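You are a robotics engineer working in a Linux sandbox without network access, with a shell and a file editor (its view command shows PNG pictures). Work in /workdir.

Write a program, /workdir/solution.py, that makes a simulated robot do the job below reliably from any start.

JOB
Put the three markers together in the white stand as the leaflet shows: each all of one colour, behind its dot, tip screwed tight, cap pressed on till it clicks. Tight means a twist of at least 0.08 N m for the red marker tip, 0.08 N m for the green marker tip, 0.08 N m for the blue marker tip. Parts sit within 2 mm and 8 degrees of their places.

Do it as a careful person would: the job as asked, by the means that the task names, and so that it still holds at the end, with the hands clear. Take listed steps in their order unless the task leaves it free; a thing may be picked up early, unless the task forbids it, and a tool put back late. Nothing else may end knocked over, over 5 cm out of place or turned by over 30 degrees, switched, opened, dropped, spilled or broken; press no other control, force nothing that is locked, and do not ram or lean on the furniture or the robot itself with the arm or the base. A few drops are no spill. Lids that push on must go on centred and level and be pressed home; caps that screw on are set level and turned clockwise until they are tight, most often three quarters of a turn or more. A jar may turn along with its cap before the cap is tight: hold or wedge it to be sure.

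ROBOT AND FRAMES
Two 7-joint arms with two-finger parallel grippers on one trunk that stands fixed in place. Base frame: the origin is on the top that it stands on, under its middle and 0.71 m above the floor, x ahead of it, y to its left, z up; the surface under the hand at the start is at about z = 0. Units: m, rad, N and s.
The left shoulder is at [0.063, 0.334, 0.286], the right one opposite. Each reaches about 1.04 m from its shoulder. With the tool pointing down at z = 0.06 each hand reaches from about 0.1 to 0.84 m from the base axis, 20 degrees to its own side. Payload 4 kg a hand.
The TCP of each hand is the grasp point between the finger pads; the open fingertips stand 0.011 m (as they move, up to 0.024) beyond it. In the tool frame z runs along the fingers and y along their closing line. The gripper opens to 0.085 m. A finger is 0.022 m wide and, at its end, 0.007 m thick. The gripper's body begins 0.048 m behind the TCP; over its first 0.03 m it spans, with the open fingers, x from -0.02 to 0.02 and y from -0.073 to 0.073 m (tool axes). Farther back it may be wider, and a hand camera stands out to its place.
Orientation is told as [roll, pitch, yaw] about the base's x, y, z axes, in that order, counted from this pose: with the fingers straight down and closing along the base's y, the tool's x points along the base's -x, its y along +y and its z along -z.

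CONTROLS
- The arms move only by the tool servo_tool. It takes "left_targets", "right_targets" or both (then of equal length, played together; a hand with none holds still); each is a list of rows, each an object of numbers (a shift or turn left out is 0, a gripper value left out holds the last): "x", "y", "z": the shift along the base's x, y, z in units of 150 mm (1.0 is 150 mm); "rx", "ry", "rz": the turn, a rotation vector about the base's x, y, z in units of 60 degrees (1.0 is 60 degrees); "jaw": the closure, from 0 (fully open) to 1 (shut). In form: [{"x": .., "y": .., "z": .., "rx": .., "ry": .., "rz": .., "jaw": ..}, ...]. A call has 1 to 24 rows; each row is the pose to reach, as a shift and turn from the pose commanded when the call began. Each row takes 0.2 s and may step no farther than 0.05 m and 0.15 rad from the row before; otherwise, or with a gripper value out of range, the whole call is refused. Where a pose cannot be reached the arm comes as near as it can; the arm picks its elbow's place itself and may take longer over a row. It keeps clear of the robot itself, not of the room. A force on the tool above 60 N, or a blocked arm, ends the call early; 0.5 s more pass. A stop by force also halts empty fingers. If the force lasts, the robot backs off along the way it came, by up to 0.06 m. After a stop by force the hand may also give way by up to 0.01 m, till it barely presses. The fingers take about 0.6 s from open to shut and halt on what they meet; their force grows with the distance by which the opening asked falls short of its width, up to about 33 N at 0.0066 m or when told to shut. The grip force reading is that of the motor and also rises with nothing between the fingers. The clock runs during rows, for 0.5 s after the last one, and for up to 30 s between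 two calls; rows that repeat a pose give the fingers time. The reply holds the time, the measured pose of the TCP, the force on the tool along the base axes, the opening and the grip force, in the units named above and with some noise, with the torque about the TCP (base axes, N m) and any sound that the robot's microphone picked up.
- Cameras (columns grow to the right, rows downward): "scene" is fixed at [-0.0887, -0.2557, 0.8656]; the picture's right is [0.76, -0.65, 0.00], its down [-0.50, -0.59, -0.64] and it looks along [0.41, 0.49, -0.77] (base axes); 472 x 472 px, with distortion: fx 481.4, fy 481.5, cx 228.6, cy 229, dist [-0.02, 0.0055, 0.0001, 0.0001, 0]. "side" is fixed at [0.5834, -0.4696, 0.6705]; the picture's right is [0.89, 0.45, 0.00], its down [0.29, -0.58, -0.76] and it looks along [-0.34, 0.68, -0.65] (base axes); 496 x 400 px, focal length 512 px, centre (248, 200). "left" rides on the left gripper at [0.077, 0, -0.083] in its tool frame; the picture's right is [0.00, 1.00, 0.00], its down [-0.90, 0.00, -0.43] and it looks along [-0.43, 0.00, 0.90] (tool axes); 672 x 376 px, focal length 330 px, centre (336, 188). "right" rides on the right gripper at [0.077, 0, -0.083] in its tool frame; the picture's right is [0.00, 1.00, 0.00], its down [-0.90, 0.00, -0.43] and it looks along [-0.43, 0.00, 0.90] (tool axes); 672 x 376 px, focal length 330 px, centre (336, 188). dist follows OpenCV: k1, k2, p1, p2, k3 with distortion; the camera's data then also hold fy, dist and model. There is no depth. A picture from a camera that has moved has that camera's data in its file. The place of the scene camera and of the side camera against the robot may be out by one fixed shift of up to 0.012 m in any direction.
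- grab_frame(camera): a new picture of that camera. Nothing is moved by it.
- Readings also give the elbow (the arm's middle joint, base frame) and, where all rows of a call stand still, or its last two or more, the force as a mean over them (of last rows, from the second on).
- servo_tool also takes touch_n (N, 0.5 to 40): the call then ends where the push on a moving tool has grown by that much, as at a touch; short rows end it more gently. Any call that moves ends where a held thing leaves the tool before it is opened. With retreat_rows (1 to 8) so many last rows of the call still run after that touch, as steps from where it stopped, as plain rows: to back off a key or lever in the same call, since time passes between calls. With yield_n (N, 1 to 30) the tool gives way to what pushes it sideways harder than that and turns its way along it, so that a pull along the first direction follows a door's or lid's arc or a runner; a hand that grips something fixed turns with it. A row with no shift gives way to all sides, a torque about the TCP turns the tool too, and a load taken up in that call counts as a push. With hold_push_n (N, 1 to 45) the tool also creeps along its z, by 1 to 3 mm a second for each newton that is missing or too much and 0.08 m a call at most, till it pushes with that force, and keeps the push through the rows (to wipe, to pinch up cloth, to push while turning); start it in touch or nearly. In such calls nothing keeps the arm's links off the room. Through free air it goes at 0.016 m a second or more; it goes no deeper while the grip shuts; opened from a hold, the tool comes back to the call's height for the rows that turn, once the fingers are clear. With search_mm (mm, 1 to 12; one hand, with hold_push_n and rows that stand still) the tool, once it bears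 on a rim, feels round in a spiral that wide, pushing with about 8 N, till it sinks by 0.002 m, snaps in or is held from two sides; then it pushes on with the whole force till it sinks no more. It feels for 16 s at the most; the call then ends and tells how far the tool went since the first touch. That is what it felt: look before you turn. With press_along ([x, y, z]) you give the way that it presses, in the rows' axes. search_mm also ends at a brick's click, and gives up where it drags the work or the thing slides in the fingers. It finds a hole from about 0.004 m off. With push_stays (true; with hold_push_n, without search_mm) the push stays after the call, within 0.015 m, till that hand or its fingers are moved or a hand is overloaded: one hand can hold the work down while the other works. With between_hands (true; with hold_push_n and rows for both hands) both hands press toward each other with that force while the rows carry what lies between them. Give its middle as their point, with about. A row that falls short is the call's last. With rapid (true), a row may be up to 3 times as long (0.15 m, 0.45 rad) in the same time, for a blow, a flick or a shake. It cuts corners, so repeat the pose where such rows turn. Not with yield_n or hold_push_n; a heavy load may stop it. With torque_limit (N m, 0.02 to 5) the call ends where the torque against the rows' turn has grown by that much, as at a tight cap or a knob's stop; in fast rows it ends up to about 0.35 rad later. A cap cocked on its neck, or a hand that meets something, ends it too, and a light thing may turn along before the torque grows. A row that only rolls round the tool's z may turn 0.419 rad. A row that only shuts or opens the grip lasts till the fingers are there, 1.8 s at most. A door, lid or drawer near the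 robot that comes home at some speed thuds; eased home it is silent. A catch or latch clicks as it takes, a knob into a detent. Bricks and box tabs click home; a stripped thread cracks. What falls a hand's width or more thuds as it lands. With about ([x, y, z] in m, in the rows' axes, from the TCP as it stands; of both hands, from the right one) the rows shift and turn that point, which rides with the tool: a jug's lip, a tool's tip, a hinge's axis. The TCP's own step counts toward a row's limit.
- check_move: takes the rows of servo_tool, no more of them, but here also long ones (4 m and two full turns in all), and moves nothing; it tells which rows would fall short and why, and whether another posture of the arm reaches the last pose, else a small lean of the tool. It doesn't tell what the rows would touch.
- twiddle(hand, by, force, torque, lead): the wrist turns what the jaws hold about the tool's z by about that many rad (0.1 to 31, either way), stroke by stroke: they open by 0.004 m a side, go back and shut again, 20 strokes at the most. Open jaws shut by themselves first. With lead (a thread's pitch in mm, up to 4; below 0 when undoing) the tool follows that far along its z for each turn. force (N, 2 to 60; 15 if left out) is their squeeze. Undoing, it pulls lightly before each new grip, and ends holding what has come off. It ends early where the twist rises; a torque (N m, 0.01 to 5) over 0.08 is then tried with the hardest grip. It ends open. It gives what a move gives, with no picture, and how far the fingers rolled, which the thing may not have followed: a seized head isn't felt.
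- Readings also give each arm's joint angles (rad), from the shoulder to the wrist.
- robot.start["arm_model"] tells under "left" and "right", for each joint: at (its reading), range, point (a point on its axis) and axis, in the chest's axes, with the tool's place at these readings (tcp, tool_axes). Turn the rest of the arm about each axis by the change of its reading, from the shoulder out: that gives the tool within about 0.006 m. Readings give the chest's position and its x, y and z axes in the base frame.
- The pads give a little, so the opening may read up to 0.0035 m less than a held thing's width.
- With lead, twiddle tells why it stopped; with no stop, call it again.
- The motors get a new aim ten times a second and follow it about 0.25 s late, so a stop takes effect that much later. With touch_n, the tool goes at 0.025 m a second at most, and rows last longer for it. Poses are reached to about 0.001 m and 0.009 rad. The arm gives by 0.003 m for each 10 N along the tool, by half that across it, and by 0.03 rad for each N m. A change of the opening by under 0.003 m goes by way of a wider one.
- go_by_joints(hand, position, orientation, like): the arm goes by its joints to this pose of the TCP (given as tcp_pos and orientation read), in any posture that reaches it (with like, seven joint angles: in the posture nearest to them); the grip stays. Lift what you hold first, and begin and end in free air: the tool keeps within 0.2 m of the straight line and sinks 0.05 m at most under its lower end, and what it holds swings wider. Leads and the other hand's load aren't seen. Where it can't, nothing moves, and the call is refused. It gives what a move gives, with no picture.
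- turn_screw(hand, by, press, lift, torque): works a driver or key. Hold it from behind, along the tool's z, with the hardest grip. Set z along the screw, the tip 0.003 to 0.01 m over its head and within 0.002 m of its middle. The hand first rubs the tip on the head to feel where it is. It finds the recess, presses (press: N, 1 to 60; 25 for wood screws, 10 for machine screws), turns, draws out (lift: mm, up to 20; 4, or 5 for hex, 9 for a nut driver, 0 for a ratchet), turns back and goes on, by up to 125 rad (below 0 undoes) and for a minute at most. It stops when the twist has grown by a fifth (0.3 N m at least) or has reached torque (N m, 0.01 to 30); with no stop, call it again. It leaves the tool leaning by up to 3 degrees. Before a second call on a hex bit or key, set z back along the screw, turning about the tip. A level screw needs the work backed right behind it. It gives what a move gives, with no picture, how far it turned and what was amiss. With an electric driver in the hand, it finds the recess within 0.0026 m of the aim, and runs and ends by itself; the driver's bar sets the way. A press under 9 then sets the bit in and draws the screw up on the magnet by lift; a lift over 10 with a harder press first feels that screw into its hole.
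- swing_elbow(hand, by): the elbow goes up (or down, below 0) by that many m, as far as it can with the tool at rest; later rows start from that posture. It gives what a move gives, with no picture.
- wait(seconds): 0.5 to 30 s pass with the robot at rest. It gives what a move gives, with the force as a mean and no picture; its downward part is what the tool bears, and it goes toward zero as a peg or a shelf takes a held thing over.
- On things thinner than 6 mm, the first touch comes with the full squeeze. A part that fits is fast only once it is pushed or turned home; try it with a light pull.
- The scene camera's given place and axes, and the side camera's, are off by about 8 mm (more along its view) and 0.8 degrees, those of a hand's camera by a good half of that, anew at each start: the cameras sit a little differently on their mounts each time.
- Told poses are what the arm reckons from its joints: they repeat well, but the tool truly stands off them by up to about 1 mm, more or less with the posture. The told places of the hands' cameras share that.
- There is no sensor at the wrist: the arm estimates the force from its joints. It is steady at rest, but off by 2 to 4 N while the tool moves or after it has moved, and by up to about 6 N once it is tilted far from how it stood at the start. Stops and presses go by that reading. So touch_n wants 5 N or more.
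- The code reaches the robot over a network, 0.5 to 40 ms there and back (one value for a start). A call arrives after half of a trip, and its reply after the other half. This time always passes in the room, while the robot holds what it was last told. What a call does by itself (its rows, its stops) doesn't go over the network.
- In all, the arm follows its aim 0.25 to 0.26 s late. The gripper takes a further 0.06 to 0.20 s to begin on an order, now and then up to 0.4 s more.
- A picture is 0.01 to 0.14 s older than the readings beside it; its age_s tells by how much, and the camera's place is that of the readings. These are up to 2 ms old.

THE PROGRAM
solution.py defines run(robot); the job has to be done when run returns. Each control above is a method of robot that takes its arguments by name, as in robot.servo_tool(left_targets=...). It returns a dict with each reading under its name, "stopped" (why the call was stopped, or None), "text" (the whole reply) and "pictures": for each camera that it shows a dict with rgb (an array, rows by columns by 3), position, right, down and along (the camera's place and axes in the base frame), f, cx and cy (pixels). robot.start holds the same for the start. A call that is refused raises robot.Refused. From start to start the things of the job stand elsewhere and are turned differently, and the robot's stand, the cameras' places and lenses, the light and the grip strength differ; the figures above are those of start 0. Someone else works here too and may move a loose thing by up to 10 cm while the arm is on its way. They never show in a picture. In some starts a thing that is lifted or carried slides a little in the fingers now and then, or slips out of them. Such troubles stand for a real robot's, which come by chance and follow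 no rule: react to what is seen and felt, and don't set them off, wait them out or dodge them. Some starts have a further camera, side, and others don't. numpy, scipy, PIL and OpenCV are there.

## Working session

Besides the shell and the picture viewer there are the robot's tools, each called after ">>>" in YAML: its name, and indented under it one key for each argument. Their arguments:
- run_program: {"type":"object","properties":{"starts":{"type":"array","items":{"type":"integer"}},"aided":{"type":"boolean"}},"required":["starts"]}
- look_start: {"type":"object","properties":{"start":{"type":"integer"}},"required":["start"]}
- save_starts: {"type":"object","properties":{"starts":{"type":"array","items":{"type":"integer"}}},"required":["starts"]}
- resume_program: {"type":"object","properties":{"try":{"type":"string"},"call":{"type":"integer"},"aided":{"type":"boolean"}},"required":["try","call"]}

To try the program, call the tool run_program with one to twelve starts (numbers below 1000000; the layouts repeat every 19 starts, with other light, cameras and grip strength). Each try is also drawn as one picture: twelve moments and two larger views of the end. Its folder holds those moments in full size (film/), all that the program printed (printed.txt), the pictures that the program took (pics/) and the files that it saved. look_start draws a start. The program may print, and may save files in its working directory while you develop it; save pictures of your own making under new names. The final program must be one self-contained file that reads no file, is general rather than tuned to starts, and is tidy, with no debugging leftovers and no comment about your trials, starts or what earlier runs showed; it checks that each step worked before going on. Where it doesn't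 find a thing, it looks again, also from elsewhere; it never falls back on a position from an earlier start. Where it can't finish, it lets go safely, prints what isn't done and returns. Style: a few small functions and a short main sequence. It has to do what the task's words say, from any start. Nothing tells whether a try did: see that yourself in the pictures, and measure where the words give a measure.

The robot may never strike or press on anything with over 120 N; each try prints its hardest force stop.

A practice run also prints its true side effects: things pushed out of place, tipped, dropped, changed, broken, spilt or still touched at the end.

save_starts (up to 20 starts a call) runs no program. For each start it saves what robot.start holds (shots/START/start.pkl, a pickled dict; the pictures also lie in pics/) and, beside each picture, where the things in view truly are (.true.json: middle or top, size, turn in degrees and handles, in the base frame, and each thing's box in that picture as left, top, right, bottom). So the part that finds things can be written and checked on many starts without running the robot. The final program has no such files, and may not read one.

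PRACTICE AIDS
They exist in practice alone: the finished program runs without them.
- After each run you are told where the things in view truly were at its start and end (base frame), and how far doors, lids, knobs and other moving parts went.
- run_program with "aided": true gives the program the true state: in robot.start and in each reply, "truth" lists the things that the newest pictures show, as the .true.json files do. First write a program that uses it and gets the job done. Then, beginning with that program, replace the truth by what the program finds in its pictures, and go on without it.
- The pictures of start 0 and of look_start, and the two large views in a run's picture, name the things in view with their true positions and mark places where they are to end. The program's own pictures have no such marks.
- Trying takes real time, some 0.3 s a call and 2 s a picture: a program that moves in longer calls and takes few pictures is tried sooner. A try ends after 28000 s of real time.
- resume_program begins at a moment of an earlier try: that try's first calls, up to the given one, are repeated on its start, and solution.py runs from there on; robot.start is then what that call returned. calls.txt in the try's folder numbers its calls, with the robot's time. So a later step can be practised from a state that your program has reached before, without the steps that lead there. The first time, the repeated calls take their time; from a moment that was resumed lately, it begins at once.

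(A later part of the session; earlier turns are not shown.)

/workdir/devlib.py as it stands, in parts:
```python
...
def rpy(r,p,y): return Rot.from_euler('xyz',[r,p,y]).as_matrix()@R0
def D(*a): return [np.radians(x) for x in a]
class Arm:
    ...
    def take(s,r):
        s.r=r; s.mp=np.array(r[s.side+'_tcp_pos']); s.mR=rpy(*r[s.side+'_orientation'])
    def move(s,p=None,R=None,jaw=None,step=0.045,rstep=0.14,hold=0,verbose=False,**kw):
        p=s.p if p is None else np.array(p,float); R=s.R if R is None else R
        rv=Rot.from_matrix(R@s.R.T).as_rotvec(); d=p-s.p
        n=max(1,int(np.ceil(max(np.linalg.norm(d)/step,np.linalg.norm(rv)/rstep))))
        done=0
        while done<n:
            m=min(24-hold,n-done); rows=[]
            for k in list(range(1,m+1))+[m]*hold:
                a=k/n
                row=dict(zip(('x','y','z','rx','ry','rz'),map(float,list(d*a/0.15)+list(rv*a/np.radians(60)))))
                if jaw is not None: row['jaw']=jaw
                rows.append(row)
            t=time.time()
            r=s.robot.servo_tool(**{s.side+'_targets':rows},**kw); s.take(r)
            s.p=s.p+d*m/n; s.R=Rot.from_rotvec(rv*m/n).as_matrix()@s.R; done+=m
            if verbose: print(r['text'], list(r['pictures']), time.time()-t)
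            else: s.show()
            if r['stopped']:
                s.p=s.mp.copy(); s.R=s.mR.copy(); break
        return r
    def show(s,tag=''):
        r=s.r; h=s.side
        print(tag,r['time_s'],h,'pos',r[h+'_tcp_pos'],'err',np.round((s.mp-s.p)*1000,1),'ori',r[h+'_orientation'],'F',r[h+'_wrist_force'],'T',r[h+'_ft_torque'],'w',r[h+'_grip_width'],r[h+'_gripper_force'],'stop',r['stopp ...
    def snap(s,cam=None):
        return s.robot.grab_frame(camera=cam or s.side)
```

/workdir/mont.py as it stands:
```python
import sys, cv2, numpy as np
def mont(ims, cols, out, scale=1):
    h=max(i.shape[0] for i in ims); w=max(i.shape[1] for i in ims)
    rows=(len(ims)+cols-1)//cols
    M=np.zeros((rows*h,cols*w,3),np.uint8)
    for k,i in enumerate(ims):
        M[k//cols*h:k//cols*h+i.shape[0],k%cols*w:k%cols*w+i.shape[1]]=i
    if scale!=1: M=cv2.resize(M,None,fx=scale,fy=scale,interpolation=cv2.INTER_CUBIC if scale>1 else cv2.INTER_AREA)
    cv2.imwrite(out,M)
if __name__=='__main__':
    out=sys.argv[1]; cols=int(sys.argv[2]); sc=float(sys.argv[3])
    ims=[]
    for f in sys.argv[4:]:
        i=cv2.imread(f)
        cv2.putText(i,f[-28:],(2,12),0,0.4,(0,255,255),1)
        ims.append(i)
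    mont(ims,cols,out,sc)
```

>>> run_program:
  starts: [0]
  aided: true

```text
start 0: the program ran to its end; ended at 27 s after 31 calls; force stops 0; side effects: none; picture: runs/003_start0/film.png
truly, at the start (base frame, m): marker stand middle [0.299, 0.06, 0.029], turned -90.0 degrees; red marker barrel middle [0.503, 0.067, 0.049], turned 114.0 degrees; red ink cartridge middle [0.377, 0.092, 0.049], turned -90.0 degrees; green marker barrel middle [0.204, 0.234, 0.049], turned -57.0 degrees; green ink cartridge middle [0.445, 0.092, 0.049], turned -90.0 degrees; blue marker barrel middle [0.497, -0.086, 0.049], turned 155.0 degrees; blue ink cartridge middle [0.377, 0.028, 0.049], turned -90.0 degrees; red marker tip middle [0.366, -0.016, 0.04], turned 75.0 degrees; red marker cap middle [0.236, 0.082, 0.037], turned 61.0 degrees; green marker tip middle [0.225, 0.028, 0.038], turned -90.0 degrees; green marker cap middle [0.377, 0.156, 0.035], turned -90.0 degrees; blue marker tip middle [0.236, 0.153, 0.04], turned 46.0 degrees; blue marker cap middle [0.225, -0.036, 0.035], turned -90.0 degrees; marker leaflet middle [0.64, 0.27, 0.133], turned -89.0 degrees; long grey twin marker cap middle [0.363, 0.377, 0.012], turned -88.0 degrees; blue gel pen cap middle [0.35, 0.365, 0.009], turned -89.0 degrees
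truly, at the end (base frame, m): marker stand middle [0.299, 0.06, 0.029], turned -90.0 degrees; red marker barrel middle [0.503, 0.067, 0.049], turned 114.0 degrees; red ink cartridge middle [0.377, 0.092, 0.049], turned -90.0 degrees; green marker barrel middle [0.204, 0.234, 0.049], turned -57.0 degrees; green ink cartridge middle [0.445, 0.092, 0.049], turned -90.0 degrees; blue marker barrel middle [0.305, 0.002, 0.073], turned 180.0 degrees; blue ink cartridge middle [0.377, 0.028, 0.049], turned -90.0 degrees; red marker tip middle [0.366, -0.016, 0.04], turned 75.0 degrees; red marker cap middle [0.236, 0.082, 0.037], turned 61.0 degrees; green marker tip middle [0.225, 0.028, 0.038], turned -90.0 degrees; green marker cap middle [0.377, 0.156, 0.035], turned -90.0 degrees; blue marker tip middle [0.236, 0.153, 0.04], turned 46.0 degrees; blue marker cap middle [0.225, -0.036, 0.035], turned -90.0 degrees; marker work board middle [0.335, 0.06, 0.008], turned -90.0 degrees; marker leaflet middle [0.64, 0.27, 0.133], turned -89.0 degrees; phone stand middle [0.452, -0.173, 0.037], turned -114.0 degrees
026 32.8 stop None 
   TRUE blue marker barrel [0.496, -0.087, 0.164] 155.0 0 [0.115, 0.213]
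 22.9 right pos [0.3035, 0.0038, 0.2004] err [-1.5 -0.2  0.4] ori [0.0, -0.007, -0.55] F [0.8, 0.0, 0.4] T [0.05, 0.07, 0.08] w 0.026 33.0 stop None 
 23.8 right pos [0.3032, 0.0038, 0.1343] err [-1.8 -0.2 -0.7] ori [-0.002, -0.005, -0.551] F [0.8, 1.8, 0.3] T [-0.23, 0.13, 0.07] w 0.0255 32.7 stop None 
   TRUE marker stand [0.299, 0.06, 0.029] -90.0 0 [0.016, 0.042]
   TRUE blue marker barrel [0.304, 0.004, 0.098] -175.0 0 [0.049, 0.147]
   TRUE phone stand [0.452, -0.173, 0.037] -114.0 0 [0.0, 0.074]
time_s: 25.1
left_tcp_pos: [0.4928, 0.3877, 0.2886]
left_orientation: [0.0, 0.0, 0.0]
left_wrist_force: [-0.8, 0.6, 0.3]
left_ft_torque: [-0.21, -0.3, 0.04]
left_grip_width: 0.0853
left_gripper_force: 0.0
left_joint angles: [0.634, 0.515, 1.22, 1.553, -0.487, 1.417, -2.52]
left_elbow: [0.2369, 0.2122, 0.649]
right_tcp_pos: [0.3043, 0.0032, 0.1265]
right_orientation: [-0.002, -0.002, -0.553]
right_wrist_force: [-1.4, 0.9, 1.2]
right_ft_torque: [0.04, -0.15, 0.05]
right_grip_width: 0.0255
right_gripper_force: 32.9
right_joint angles: [0.164, 1.117, -1.546, 1.859, 1.138, 1.428, 0.604]
right_elbow: [0.4319, -0.2798, 0.4762]
right joints allow a turn about the tool's z of: [5.76, -2.618]
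chest position: [0.0001, -0.0002, 0.2858]
chest axes: [[1.0, 0.0, 0.0], [0.0, 1.0, 0.0], [0.0, 0.0, 1.0]]
stopped in row 4 (right hand): the force on the tool changed by as much as was asked; the commanded pose now lies on the row's line, as far along as the tool got [] 2.599623203277588
   TRUE marker stand [0.299, 0.06, 0.029] -90.0 0 [0.016, 0.042]
   TRUE blue marker barrel [0.305, 0.003, 0.09] -175.0 0 [0.042, 0.139]
   TRUE phone stand [0.452, -0.173, 0.037] -114.0 0 [0.0, 0.074]
 26.3 right pos [0.3043, 0.0032, 0.1264] err [ 0.   0.  -0.1] ori [-0.002, -0.002, -0.553] F [-1.0, 1.9, 0.4] T [-0.14, -0.09, 0.03] w 0.0515 0.0 stop None 
   TRUE marker stand [0.299, 0.06, 0.029] -90.0 0 [0.016, 0.042]
   TRUE blue marker barrel [0.305, 0.002, 0.073] 180.0 0 [0.024, 0.121]
   TRUE phone stand [0.452, -0.173, 0.037] -114.0 0 [0.0, 0.074]
 27.2 right pos [0.3046, 0.0038, 0.2002] err [-0.4 -0.2  0.2] ori [0.0, -0.002, -0.553] F [0.2, 1.0, -0.3] T [-0.03, -0.07, 0.07] w 0.0515 0.1 stop None 
   TRUE marker stand [0.299, 0.06, 0.029] -90.0 0 [0.016, 0.042]
   TRUE blue marker barrel [0.305, 0.002, 0.073] 180.0 0 [0.024, 0.121]
   TRUE phone stand [0.452, -0.173, 0.037] -114.0 0 [0.0, 0.074]
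```

```bash
cd /workdir; grep -v "^left\|^chest" runs/003_start0/printed.txt | head -70; ls runs/003_start0/pics/*.png;  python3 mont.py tmp/a.png 3 0.95 runs/003_start0/pics/0{0[1-9],[1-9]?}_right.png
```

```text
 1.9 right pos [0.3296, 0.06, 0.1598] err [-0.4  0.  -0.2] ori [-0.002, 0.0, 0.0] F [0.9, 1.6, -0.7] T [-0.32, 0.1, 0.01] w 0.0853 0.0 stop None 
 4.3 right pos [0.3005, 0.0598, 0.1495] err [ 0.5 -0.2 -0.5] ori [0.003, -0.003, 1.221] F [1.2, 1.0, 0.9] T [-0.05, 0.24, 0.06] w 0.0853 0.0 stop None 
 6.7 right pos [0.2989, 0.0594, 0.1496] err [-1.1 -0.6 -0.4] ori [-0.005, -0.005, 2.065] F [1.6, 0.8, 0.1] T [-0.14, 0.12, 0.02] w 0.0853 0.1 stop None 
 9.3 right pos [0.2992, 0.0597, 0.1497] err [-0.8 -0.3 -0.3] ori [-0.005, -0.003, 0.667] F [-0.3, 1.6, -0.4] T [-0.14, -0.15, 0.15] w 0.0853 0.1 stop None 
 12.5 right pos [0.2993, 0.0595, 0.1499] err [-0.7 -0.5 -0.1] ori [-0.005, -0.004, -1.08] F [0.3, 1.3, 0.0] T [-0.08, -0.05, 0.09] w 0.0853 0.0 stop None 
 14.0 right pos [0.2989, 0.0596, 0.1501] err [-1.1 -0.4  0.1] ori [-0.241, 0.37, -0.599] F [-0.9, 0.0, 1.9] T [0.0, -0.17, 0.1] w 0.0853 0.0 stop None 
 15.4 right pos [0.2988, 0.0603, 0.15] err [-1.2  0.3  0. ] ori [0.297, 0.18, -0.523] F [-1.2, -0.3, -1.2] T [0.12, -0.23, -0.1] w 0.0853 0.2 stop None 
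time_s: 15.4
right_tcp_pos: [0.2988, 0.0603, 0.15]
right_orientation: [0.297, 0.18, -0.523]
right_wrist_force: [-1.2, -0.3, -1.2]
right_ft_torque: [0.12, -0.23, -0.1]
right_grip_width: 0.0853
right_gripper_force: 0.2
right_joint angles: [0.049, 1.159, -1.669, 1.984, 1.319, 1.185, 0.515]
right_elbow: [0.4431, -0.324, 0.4599]
right joints allow a turn about the tool's z of: [5.76, -2.618]
 17.3 right pos [0.4955, -0.0866, 0.1599] err [-1.5 -0.6 -0.1] ori [0.002, 0.002, -0.99] F [-0.6, 2.3, 1.0] T [-0.5, 0.01, -0.05] w 0.0512 0.0 stop None 
 18.3 right pos [0.4957, -0.0864, 0.0849] err [-1.3 -0.4 -0.1] ori [-0.004, -0.002, -0.988] F [0.0, 1.1, 0.9] T [-0.09, -0.05, 0.16] w 0.0512 0.0 stop None 
time_s: 20.0
right_tcp_pos: [0.4957, -0.0866, 0.085]
right_orientation: [-0.002, -0.002, -0.988]
right_wrist_force: [0.3, 0.6, 0.4]
right_mean force: [0.42, 0.98, 0.53]
right_ft_torque: [-0.16, 0.14, 0.28]
right_grip_width: 0.026
right_gripper_force: 33.1
right_joint angles: [-0.138, 1.25, -1.459, 1.597, 1.251, 1.459, 0.73]
right_elbow: [0.452, -0.3962, 0.424]
right joints allow a turn about the tool's z of: [5.585, -2.269]
   TRUE blue marker barrel [0.496, -0.087, 0.049] 155.0 0 [0.0, 0.097]
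 21.3 right pos [0.4958, -0.0867, 0.2001] err [-1.2 -0.7  0.1] ori [-0.002, -0.002, -0.99] F [0.5, 1.4, -0.8] T [-0.23, -0.05, 0.12] w 0.026 32.8 stop None 
   TRUE blue marker barrel [0.496, -0.087, 0.164] 155.0 0 [0.115, 0.213]
 22.9 right pos [0.3035, 0.0038, 0.2004] err [-1.5 -0.2  0.4] ori [0.0, -0.007, -0.55] F [0.8, 0.0, 0.4] T [0.05, 0.07, 0.08] w 0.026 33.0 stop None 
 23.8 right pos [0.3032, 0.0038, 0.1343] err [-1.8 -0.2 -0.7] ori [-0.002, -0.005, -0.551] F [0.8, 1.8, 0.3] T [-0.23, 0.13, 0.07] w 0.0255 32.7 stop None 
   TRUE marker stand [0.299, 0.06, 0.029] -90.0 0 [0.016, 0.042]
   TRUE blue marker barrel [0.304, 0.004, 0.098] -175.0 0 [0.049, 0.147]
   TRUE phone stand [0.452, -0.173, 0.037] -114.0 0 [0.0, 0.074]
time_s: 25.1
right_tcp_pos: [0.3043, 0.0032, 0.1265]
right_orientation: [-0.002, -0.002, -0.553]
right_wrist_force: [-1.4, 0.9, 1.2]
right_ft_torque: [0.04, -0.15, 0.05]
right_grip_width: 0.0255
right_gripper_force: 32.9
right_joint angles: [0.164, 1.117, -1.546, 1.859, 1.138, 1.428, 0.604]
right_elbow: [0.4319, -0.2798, 0.4762]
right joints allow a turn about the tool's z of: [5.76, -2.618]
stopped in row 4 (right hand): the force on the tool changed by as much as was asked; the commanded pose now lies on the row's line, as far along as the tool got [] 2.599623203277588
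   TRUE marker stand [0.299, 0.06, 0.029] -90.0 0 [0.016, 0.042]
   TRUE blue marker barrel [0.305, 0.003, 0.09] -175.0 0 [0.042, 0.139]
   TRUE phone stand [0.452, -0.173, 0.037] -114.0 0 [0.0, 0.074]
 26.3 right pos [0.3043, 0.0032, 0.1264] err [ 0.   0.  -0.1] ori [-0.002, -0.002, -0.553] F [-1.0, 1.9, 0.4] T [-0.14, -0.09, 0.03] w 0.0515 0.0 stop None 
   TRUE marker stand [0.299, 0.06, 0.029] -90.0 0 [0.016, 0.042]
   TRUE blue marker barrel [0.305, 0.002, 0.073] 180.0 0 [0.024, 0.121]
   TRUE phone stand [0.452, -0.173, 0.037] -114.0 0 [0.0, 0.074]
 27.2 right pos [0.3046, 0.0038, 0.2002] err [-0.4 -0.2  0.2] ori [0.0, -0.002, -0.553] F [0.2, 1.0, -0.3] T [-0.03, -0.07, 0.07] w 0.0515 0.1 stop None 
   TRUE marker stand [0.299, 0.06, 0.029] -90.0 0 [0.016, 0.042]
   TRUE blue marker barrel [0.305, 0.002, 0.073] 180.0 0 [0.024, 0.121]
   TRUE phone stand [0.452, -0.173, 0.037] -114.0 0 [0.0, 0.074]
runs/003_start0/pics/000_left.png
runs/003_start0/pics/000_right.png
runs/003_start0/pics/000_scene.png
runs/003_start0/pics/000_side.png
runs/003_start0/pics/002_right.png
runs/003_start0/pics/004_right.png
runs/003_start0/pics/007_right.png
runs/003_start0/pics/009_right.png
runs/003_start0/pics/012_right.png
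runs/003_start0/pics/014_right.png
runs/003_start0/pics/016_right.png
runs/003_start0/pics/018_right.png
runs/003_start0/pics/021_right.png
runs/003_start0/pics/023_right.png
runs/003_start0/pics/025_right.png
runs/003_start0/pics/029_right.png
runs/003_start0/pics/031_right.png
runs/003_start0/pics/033_right.png
runs/003_start0/pics/035_right.png
```

View /workdir/tmp/a.png

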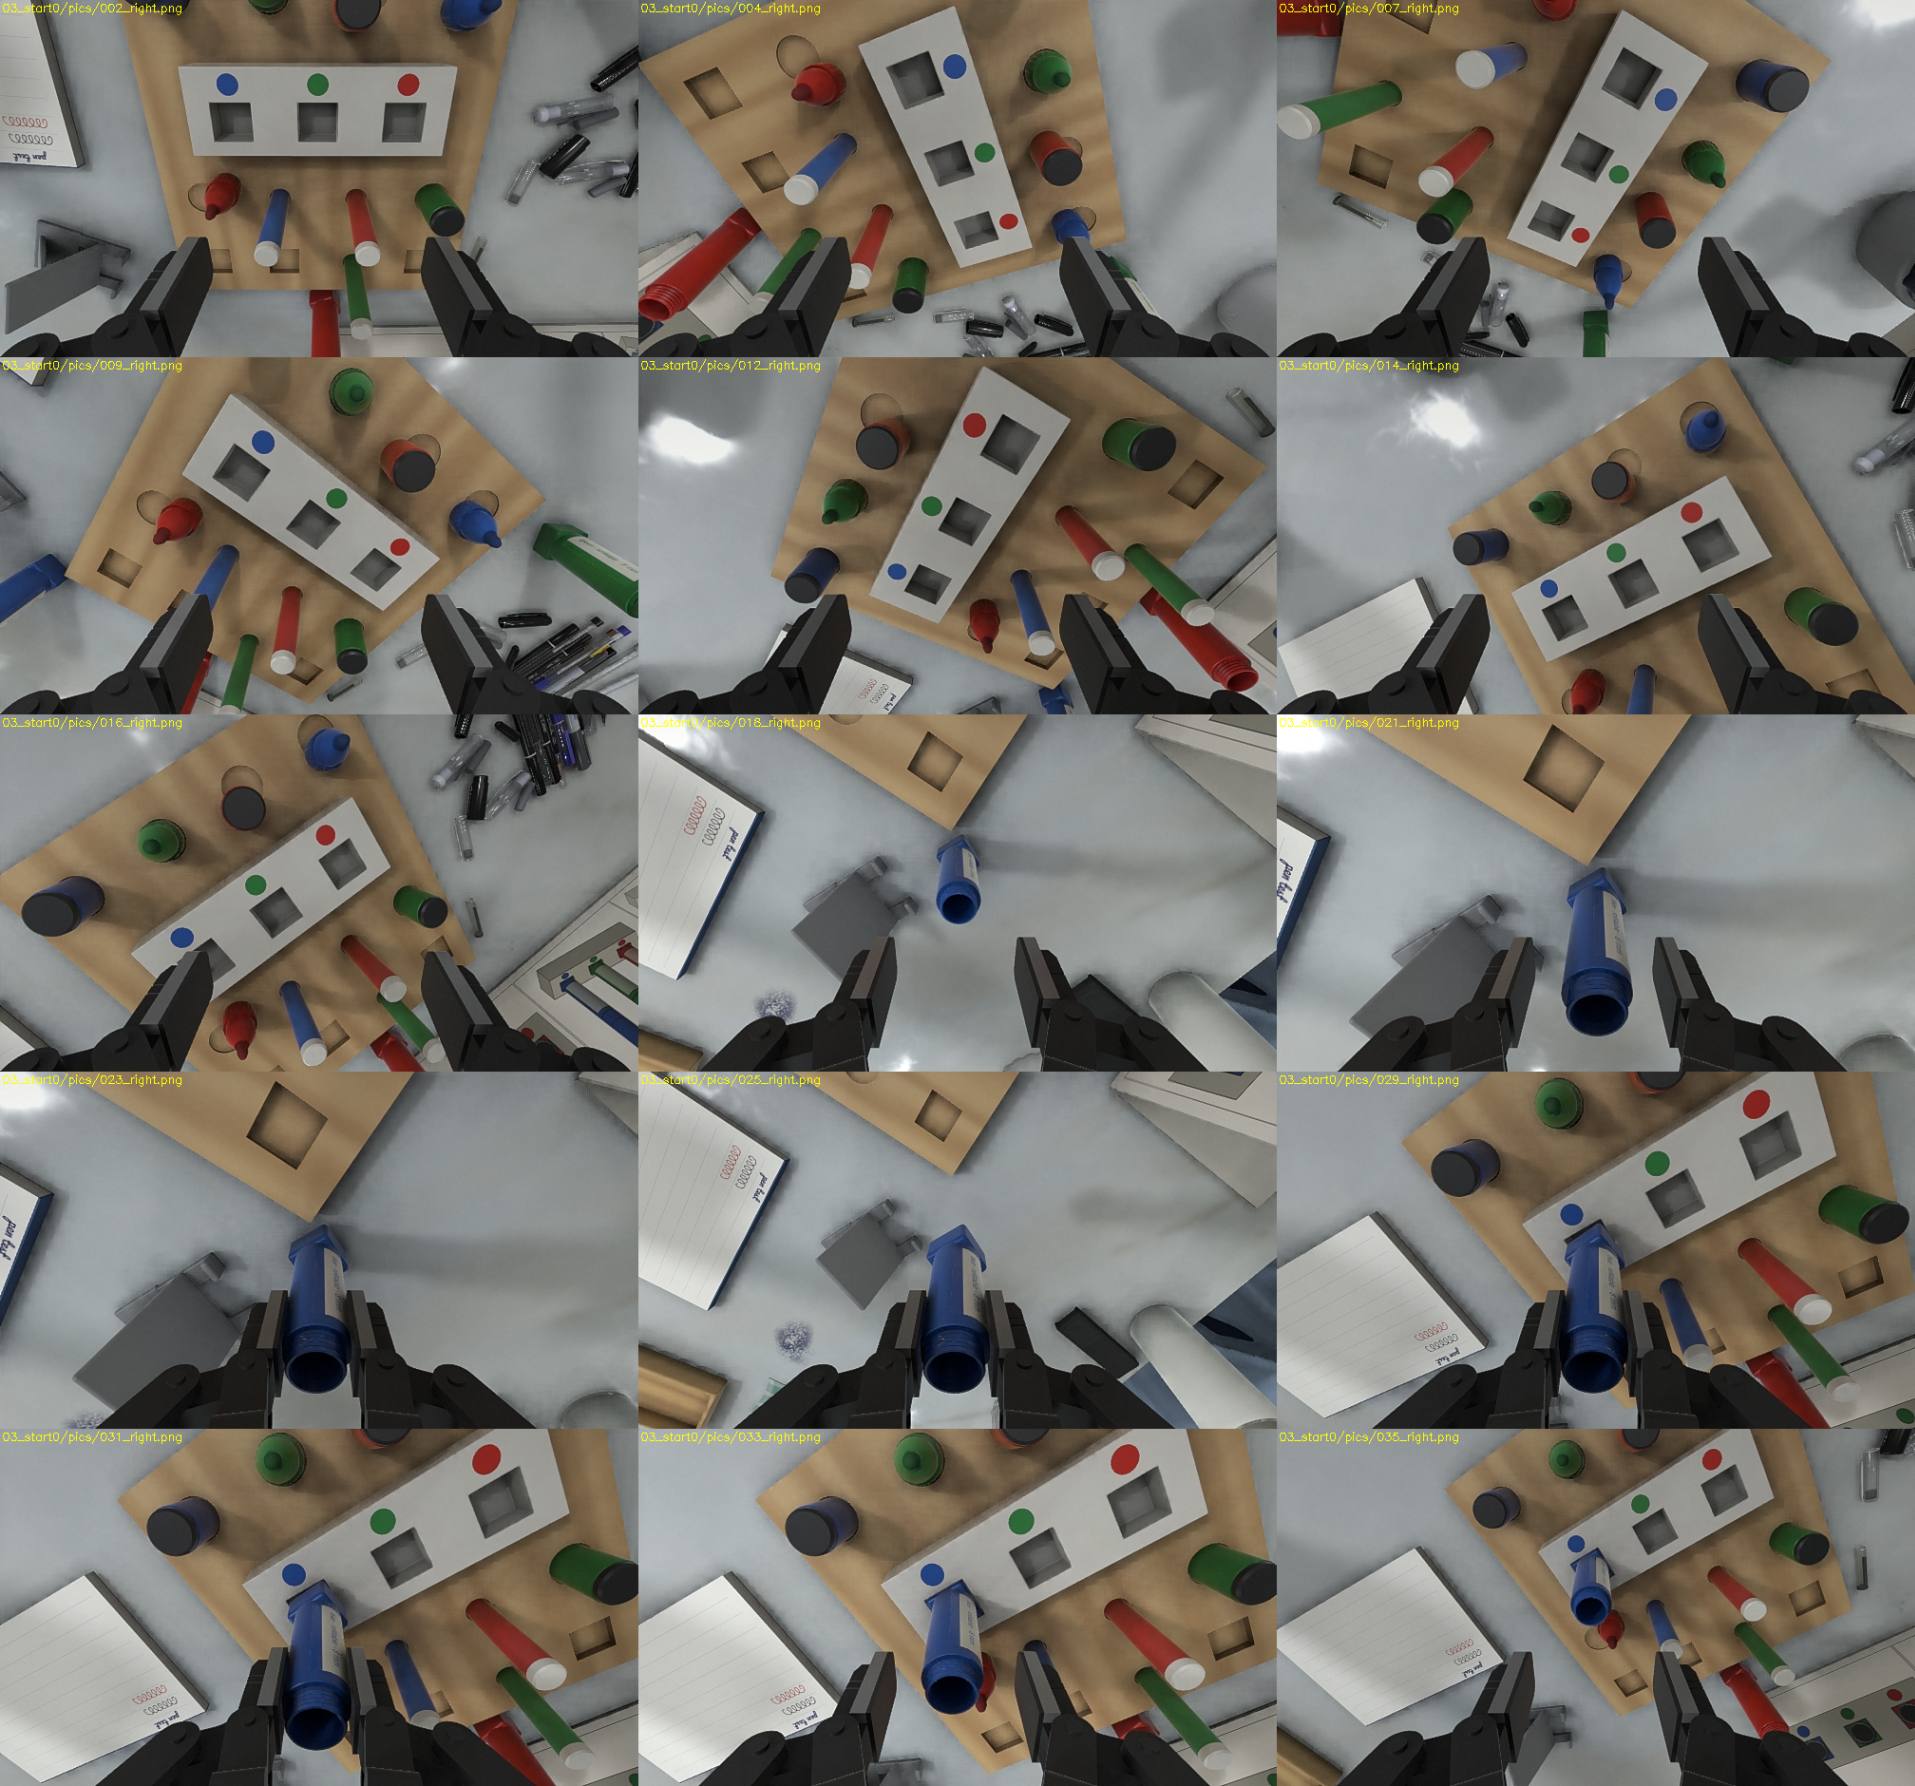

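```bash
cd /workdir; cat > dv.py <<'E'
import json,cv2,numpy as np,glob
def load(f):
    d=json.load(open(f.replace('.png','.json')))
    d={k:(np.array(v) if isinstance(v,list) else v) for k,v in d.items()}
    d['rgb']=cv2.imread(f)[...,::-1].copy(); d['file']=f
    return d
E
cat > ba0.py <<'E'
from dv import *
from scipy.optimize import least_squares
from scipy.spatial.transform import Rotation as Rot
fs=[f'runs/003_start0/pics/{n:03d}_right.png' for n in (2,4,7,9,12,14,16,29,35)]+[f'runs/002_start0/pics/{n:03d}_right.png' for n in (17,19,32)]
P0=np.array([[0.281,0.116,0.042],[0.281,0.06,0.042],[0.281,0.004,0.042]])
obs=[]
for f in fs:
    d=load(f); R=np.array([d['right'],d['down'],d['along']]); R=Rot.from_matrix(R).as_matrix()
    im=d['rgb'].astype(float)
    for k in range(3):
        q=R@(P0[k]-d['position']); u=q[:2]/q[2]*d['f']+[d['cx'],d['cy']]
        o=[i for i in range(3) if i!=k]
        c=im[...,k]-(im[...,o[0]]+im[...,o[1]])/2
        m=(c>0.25*im[...,k])&(im[...,k]>1.4*im[...,o].mean(-1))&((k!=0)|(im[...,0]>2*im[...,1]))
        n,lab,st,ce=cv2.connectedComponentsWithStats(m.astype(np.uint8))
        dist=np.linalg.norm(ce-u,axis=1)+1e3*(st[:,4]<100); dist[0]=1e9
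        j=dist.argmin()
        if dist[j]<25 and st[j,4]<1500 and st[j,4]>0.7*st[j,2]*st[j,3]:
            mm=cv2.dilate((lab==j).astype(np.uint8),np.ones((5,5)))>0
            w=np.clip(c/np.median(c[lab==j]),0,1)*mm
            yy,xx=np.mgrid[:376,:672]
            obs.append((f,R,d['position'],k,np.array([(w*xx).sum(),(w*yy).sum()])/w.sum(),d['f']))
def res(x,fix):
    out=[]
    for f,R,p,k,u,F in obs:
        q=Rot.from_rotvec(x[3:6]).apply(R@(x[6:15].reshape(3,3)[k]-p)-x[:3])
        out+=list(q[:2]/q[2]*F*(1+x[15])+[335.5,187.5]-u)
    return np.array(out+[x[15]*fix])
for fix in (1e5,1):
    s=least_squares(res,np.r_[np.zeros(6),P0.ravel(),0],args=(fix,))
    print(len(obs),s.x[:3]*1000,np.degrees(s.x[3:6]),s.x[6:15].reshape(3,3)*1000,s.x[15],s.fun.std())
    print(np.sqrt(np.diag(np.linalg.inv(s.jac.T@s.jac)))*s.fun.std()*1000)
for o,r in zip(obs,s.fun[:-1].reshape(-1,2)): print(o[0][-25:],o[3],np.round(r,2))
E
python3 ba0.py
```

```text
36 [ 0.31154235 -1.36512433 -7.75783845] [-0.15768937 -0.1760489  -0.03264142] [[280.40322751 117.69496262  42.40346761]
 [280.4377472   59.62064864  42.39985215]
 [280.44137997   1.58128384  42.45787613]] -2.2494882887710485e-09 0.14911008541905602
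[0.10978425 0.12379011 0.11110077 0.46974984 0.51530944 0.4401202
 0.04782746 0.05392523 0.15004689 0.03676022 0.03299977 0.15424458
 0.04221955 0.04427247 0.14980286 0.0014911 ]
36 [ 0.33757034 -1.3973933  -7.29094109] [-0.15336716 -0.16950044 -0.03218171] [[280.39686053 117.70015748  42.37483903]
 [280.42910146  59.62515332  42.3713683 ]
 [280.43493821   1.5784677   42.4226834 ]] -0.002432597362501141 0.14656884274993495
[0.10890788 0.12318425 0.31109186 0.46403472 0.51149952 0.43273427
 0.04718576 0.05313506 0.14862392 0.03654258 0.03256802 0.15272285
 0.0417013  0.04357805 0.14893067 1.51816073]
start0/pics/002_right.png 0 [-0.03 -0.22]
start0/pics/002_right.png 1 [-0.02 -0.18]
start0/pics/002_right.png 2 [-0.05 -0.2 ]
start0/pics/004_right.png 0 [-0.06 -0.17]
start0/pics/004_right.png 1 [-0.09 -0.22]
start0/pics/004_right.png 2 [-0.07 -0.27]
start0/pics/007_right.png 0 [-0.02  0.26]
start0/pics/007_right.png 1 [-0.    0.28]
start0/pics/007_right.png 2 [0.04 0.31]
start0/pics/009_right.png 0 [-0.21 -0.08]
start0/pics/009_right.png 1 [-0.13 -0.08]
start0/pics/009_right.png 2 [-0.07 -0.14]
start0/pics/012_right.png 0 [-0.24 -0.06]
start0/pics/012_right.png 1 [-0.26 -0.05]
start0/pics/012_right.png 2 [-0.21 -0.14]
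start0/pics/014_right.png 0 [0.18 0.14]
start0/pics/014_right.png 1 [0.14 0.17]
start0/pics/014_right.png 2 [0.11 0.22]
start0/pics/016_right.png 0 [0.35 0.01]
start0/pics/016_right.png 1 [0.37 0.05]
start0/pics/016_right.png 2 [0.32 0.11]
start0/pics/029_right.png 0 [ 0.02 -0.05]
start0/pics/029_right.png 1 [-0.07 -0.04]
start0/pics/029_right.png 2 [ 0. -0.]
start0/pics/035_right.png 0 [0.08 0.09]
start0/pics/035_right.png 1 [-0.    0.14]
start0/pics/035_right.png 2 [0.01 0.17]
start0/pics/017_right.png 0 [ 0.06 -0.08]
start0/pics/017_right.png 1 [ 0.12 -0.02]
start0/pics/017_right.png 2 [0.1  0.02]
start0/pics/019_right.png 0 [-0.1   0.02]
start0/pics/019_right.png 1 [0.03 0.05]
start0/pics/019_right.png 2 [0.09 0.06]
start0/pics/032_right.png 0 [-0.13  0.07]
start0/pics/032_right.png 1 [-0.14 -0.04]
start0/pics/032_right.png 2 [-0.15 -0.01]
```

```bash
cd /workdir; python3 - <<'E'
s=open('devlib.py').read()
s=s.replace("""        rv=Rot.from_matrix(R@s.R.T)""","""        if fresh: s.p=s.mp.copy(); s.R=s.mR.copy()
        rv=Rot.from_matrix(R@s.R.T)""").replace("verbose=False,","verbose=False,fresh=False,")
s=s.replace("if verbose: print(r['text'], list(r['pictures']), time.time()-t)\n            else: s.show()","s.show()")
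s=s.replace("'stop',r['stopped'],r.get('sound',''))","""'stop',r['stopped'],r.get(h+'_mean force',''))
        for l in r['text'].split('\\n'):
            if not l.startswith(('left_','right_','chest','time_s','right joints','left joints')): print('      >>',l)""")
s+="""    def call(s,name,**kw):
        r=getattr(s.robot,name)(**kw); s.take(r); s.show(name); return r
def tr(r,*names):
    for t in r.get('truth',[]):
        if any(n in t['name'] for n in names): print('   TRUE',t['name'],t['centre'],t['yaw'],t['tilt'],t['foot_top_z'])
def Y(d): return rpy(0,0,np.radians(d))
"""
open('devlib.py','w').write(s)
E
cat > exp.py <<'E'
def run(robot):
    A=Arm(robot,'right')
    sx,sy=0.305,0.002
    # side views
    A.move([0.3,-0.08,0.2],Y(60))
    A.move([0.23,-0.09,0.09],rpy(*D(0,-30,90))); A.snap()
    A.move([0.33,-0.07,0.09],rpy(*D(0,-30,70))); A.snap()
    A.move([0.33,-0.07,0.2],Y(30))
    A.move([0.497,-0.086,0.16],Y(0),jaw=0.4)
    A.move([0.497,-0.086,0.085])
    for k in range(3): A.move([0.497,-0.086,0.085],Y(0),fresh=True)
    A.move(jaw=1); tr(A.snap(),'blue marker barrel')
    A.move([0.497,-0.086,0.2])
    A.move([sx,sy,0.2],Y(25)); 
    A.move([sx,sy,0.135]); 
    for k in range(3): A.move([sx,sy,0.135],Y(25),fresh=True)
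    tr(A.snap(),'blue marker barrel','r stand')
    A.move(A.p-[0,0,0.035],touch_n=8,step=0.005); tr(A.snap(),'blue marker barrel','r stand')
    A.move(jaw=0.4)
    A.move([sx,sy,0.18]); tr(A.snap(),'blue marker barrel','r stand')
    # cartridge
    A.move([0.377,0.028,0.18],Y(0),jaw=0.6); A.snap()
    A.move([0.377,0.028,0.1]); A.move([0.377,0.028,0.1],fresh=True)
    A.move(jaw=1); tr(A.snap(),'blue ink')
    A.move([0.377,0.028,0.24]); A.snap()
    A.move([sx,sy,0.24]); A.move([sx,sy,0.222]); A.move([sx,sy,0.222],fresh=True); tr(A.snap(),'blue ink')
    A.move(A.p-[0,0,0.075],touch_n=6,step=0.005); tr(A.snap(),'blue ink','blue marker barrel')
    A.move(jaw=0.6); tr(A.snap(),'blue ink')
    A.move([sx,sy,0.18]); A.snap()
    # tip
    A.move([0.236,0.153,0.18],jaw=0.45)
    A.move([0.236,0.153,0.042]); A.move([0.236,0.153,0.042],fresh=True); A.snap()
    A.move(jaw=1); tr(A.snap(),'blue marker tip')
    A.move([0.236,0.153,0.18]); A.snap()
    A.move([sx,sy,0.18]); A.move([sx,sy,0.16]); A.move([sx,sy,0.16],fresh=True); tr(A.snap(),'blue marker tip')
    A.move(A.p-[0,0,0.035],touch_n=6,step=0.005); tr(A.snap(),'blue marker tip','blue marker barrel')
    A.call('twiddle',hand='right',by=3.0,force=15,lead=3.0); tr(A.snap(),'blue marker tip','blue marker barrel','r stand')
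    A.call('twiddle',hand='right',by=3.0,force=15,lead=3.0); tr(A.snap(),'blue marker tip','blue marker barrel','r stand')
    A.call('twiddle',hand='right',by=10.0,force=15,lead=3.0,torque=0.12); tr(A.snap(),'blue marker tip','blue marker barrel','r stand')
    A.move(A.mp+[0,0,0.07],A.mR,fresh=True); A.snap()
E
cat devlib.py exp.py > solution.py
```

```text
(no output)
```

>>> run_program:
  starts: [0]
  aided: true

```text
start 0: the program ran to its end; ended at 133 s after 65 calls; force stops 0; side effects: none; picture: runs/004_start0/film.png
truly, at the start (base frame, m): marker stand middle [0.299, 0.06, 0.029], turned -90.0 degrees; red marker barrel middle [0.503, 0.067, 0.049], turned 114.0 degrees; red ink cartridge middle [0.377, 0.092, 0.049], turned -90.0 degrees; green marker barrel middle [0.204, 0.234, 0.049], turned -57.0 degrees; green ink cartridge middle [0.445, 0.092, 0.049], turned -90.0 degrees; blue marker barrel middle [0.497, -0.086, 0.049], turned 155.0 degrees; blue ink cartridge middle [0.377, 0.028, 0.049], turned -90.0 degrees; red marker tip middle [0.366, -0.016, 0.04], turned 75.0 degrees; red marker cap middle [0.236, 0.082, 0.037], turned 61.0 degrees; green marker tip middle [0.225, 0.028, 0.038], turned -90.0 degrees; green marker cap middle [0.377, 0.156, 0.035], turned -90.0 degrees; blue marker tip middle [0.236, 0.153, 0.04], turned 46.0 degrees; blue marker cap middle [0.225, -0.036, 0.035], turned -90.0 degrees; marker leaflet middle [0.64, 0.27, 0.133], turned -89.0 degrees; long grey twin marker cap middle [0.363, 0.377, 0.012], turned -88.0 degrees; blue gel pen cap middle [0.35, 0.365, 0.009], turned -89.0 degrees
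truly, at the end (base frame, m): marker stand middle [0.299, 0.06, 0.029], turned -90.0 degrees; red marker barrel middle [0.503, 0.067, 0.049], turned 114.0 degrees; red ink cartridge middle [0.377, 0.092, 0.049], turned -90.0 degrees; green marker barrel middle [0.204, 0.234, 0.049], turned -57.0 degrees; green ink cartridge middle [0.445, 0.092, 0.049], turned -90.0 degrees; blue marker barrel middle [0.305, 0.002, 0.073], turned 179.0 degrees; blue ink cartridge middle [0.305, 0.001, 0.088], turned -91.0 degrees; red marker tip middle [0.366, -0.016, 0.04], turned 75.0 degrees; red marker cap middle [0.236, 0.082, 0.037], turned 61.0 degrees; green marker tip middle [0.225, 0.028, 0.038], turned -90.0 degrees; green marker cap middle [0.377, 0.156, 0.035], turned -90.0 degrees; blue marker tip middle [0.305, 0.002, 0.136], turned -135.0 degrees; blue marker cap middle [0.225, -0.036, 0.035], turned -90.0 degrees; marker work board middle [0.335, 0.06, 0.008], turned -90.0 degrees; marker leaflet middle [0.64, 0.27, 0.133], turned -89.0 degrees; phone stand middle [0.452, -0.173, 0.037], turned -114.0 degrees
[-1.2, 1.2, 0.9] T [-0.18, -0.29, 0.18] w 0.0253 32.9 stop None 
 47.8 right pos [0.3051, 0.0016, 0.1605] err [ 0.1 -0.4  0.5] ori [0.004, 0.003, -0.001] F [0.1, 1.4, 1.2] T [-0.21, 0.05, 0.17] w 0.0253 32.7 stop None 
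   TRUE blue marker tip [0.305, 0.002, 0.159] 46.0 1 [0.134, 0.183]
 49.5 right pos [0.305, 0.002, 0.1431] err [ 0.   0.  18.1] ori [0.002, 0.002, -0.001] F [-0.8, 1.1, 1.6] T [-0.2, -0.27, 0.03] w 0.0253 32.6 stop stopped in row 6 (right hand): the force on the tool changed by as much as was asked; the commanded pose now lies on the row's line, as far along as the tool got 
      >> stopped in row 6 (right hand): the force on the tool changed by as much as was asked; the commanded pose now lies on the row's line, as far along as the tool got
   TRUE blue marker barrel [0.305, 0.002, 0.073] -180.0 0 [0.024, 0.121]
   TRUE blue marker tip [0.305, 0.002, 0.141] 46.0 0 [0.117, 0.166]
twiddle 58.4 right pos [0.3049, 0.0016, 0.1422] err [-0.1 -0.4 -0.9] ori [-0.003, -0.004, -2.999] F [0.0, 1.3, 0.1] T [-0.16, 0.05, 0.1] w 0.0385 0.0 stop None [-0.14, 1.45, -0.11]
      >> fingers rolled: 3.002
      >> strokes: 2
   TRUE marker stand [0.299, 0.06, 0.029] -90.0 0 [0.016, 0.042]
   TRUE blue marker barrel [0.305, 0.002, 0.073] 178.0 0 [0.024, 0.121]
   TRUE blue marker tip [0.305, 0.002, 0.14] -126.0 0 [0.116, 0.165]
twiddle 77.0 right pos [0.3045, 0.0016, 0.1411] err [-0.5 -0.4 -2. ] ori [-0.005, -0.005, 2.375] F [-0.4, 1.8, -0.3] T [-0.17, -0.16, 0.13] w 0.0385 0.0 stop None [0.03, 1.64, -0.61]
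      >> fingers rolled: 3.002
      >> strokes: 3
   TRUE marker stand [0.299, 0.06, 0.029] -90.0 0 [0.016, 0.042]
   TRUE blue marker barrel [0.305, 0.002, 0.073] 178.0 0 [0.024, 0.121]
   TRUE blue marker tip [0.305, 0.002, 0.139] 63.0 0 [0.115, 0.164]
twiddle 132.5 right pos [0.3047, 0.0016, 0.138] err [-0.3 -0.4 -5.1] ori [-0.005, -0.011, 3.077] F [-0.8, 0.1, -0.4] T [0.04, -0.05, 0.19] w 0.0387 0.0 stop the twist at the wrist rose to the torque asked for [-0.7, 0.1, -0.03]
      >> fingers rolled: 9.477
      >> strokes: 6
      >> stopped: the twist at the wrist rose to the torque asked for
   TRUE marker stand [0.299, 0.06, 0.029] -90.0 0 [0.016, 0.042]
   TRUE blue marker barrel [0.305, 0.002, 0.073] 179.0 0 [0.024, 0.121]
   TRUE blue marker tip [0.305, 0.002, 0.136] -135.0 0 [0.112, 0.161]
 133.4 right pos [0.3045, 0.0017, 0.2088] err [-0.2  0.1  0.8] ori [-0.009, -0.009, 3.077] F [-0.4, 1.2, -1.8] T [-0.05, -0.05, 0.18] w 0.0387 0.1 stop None
```

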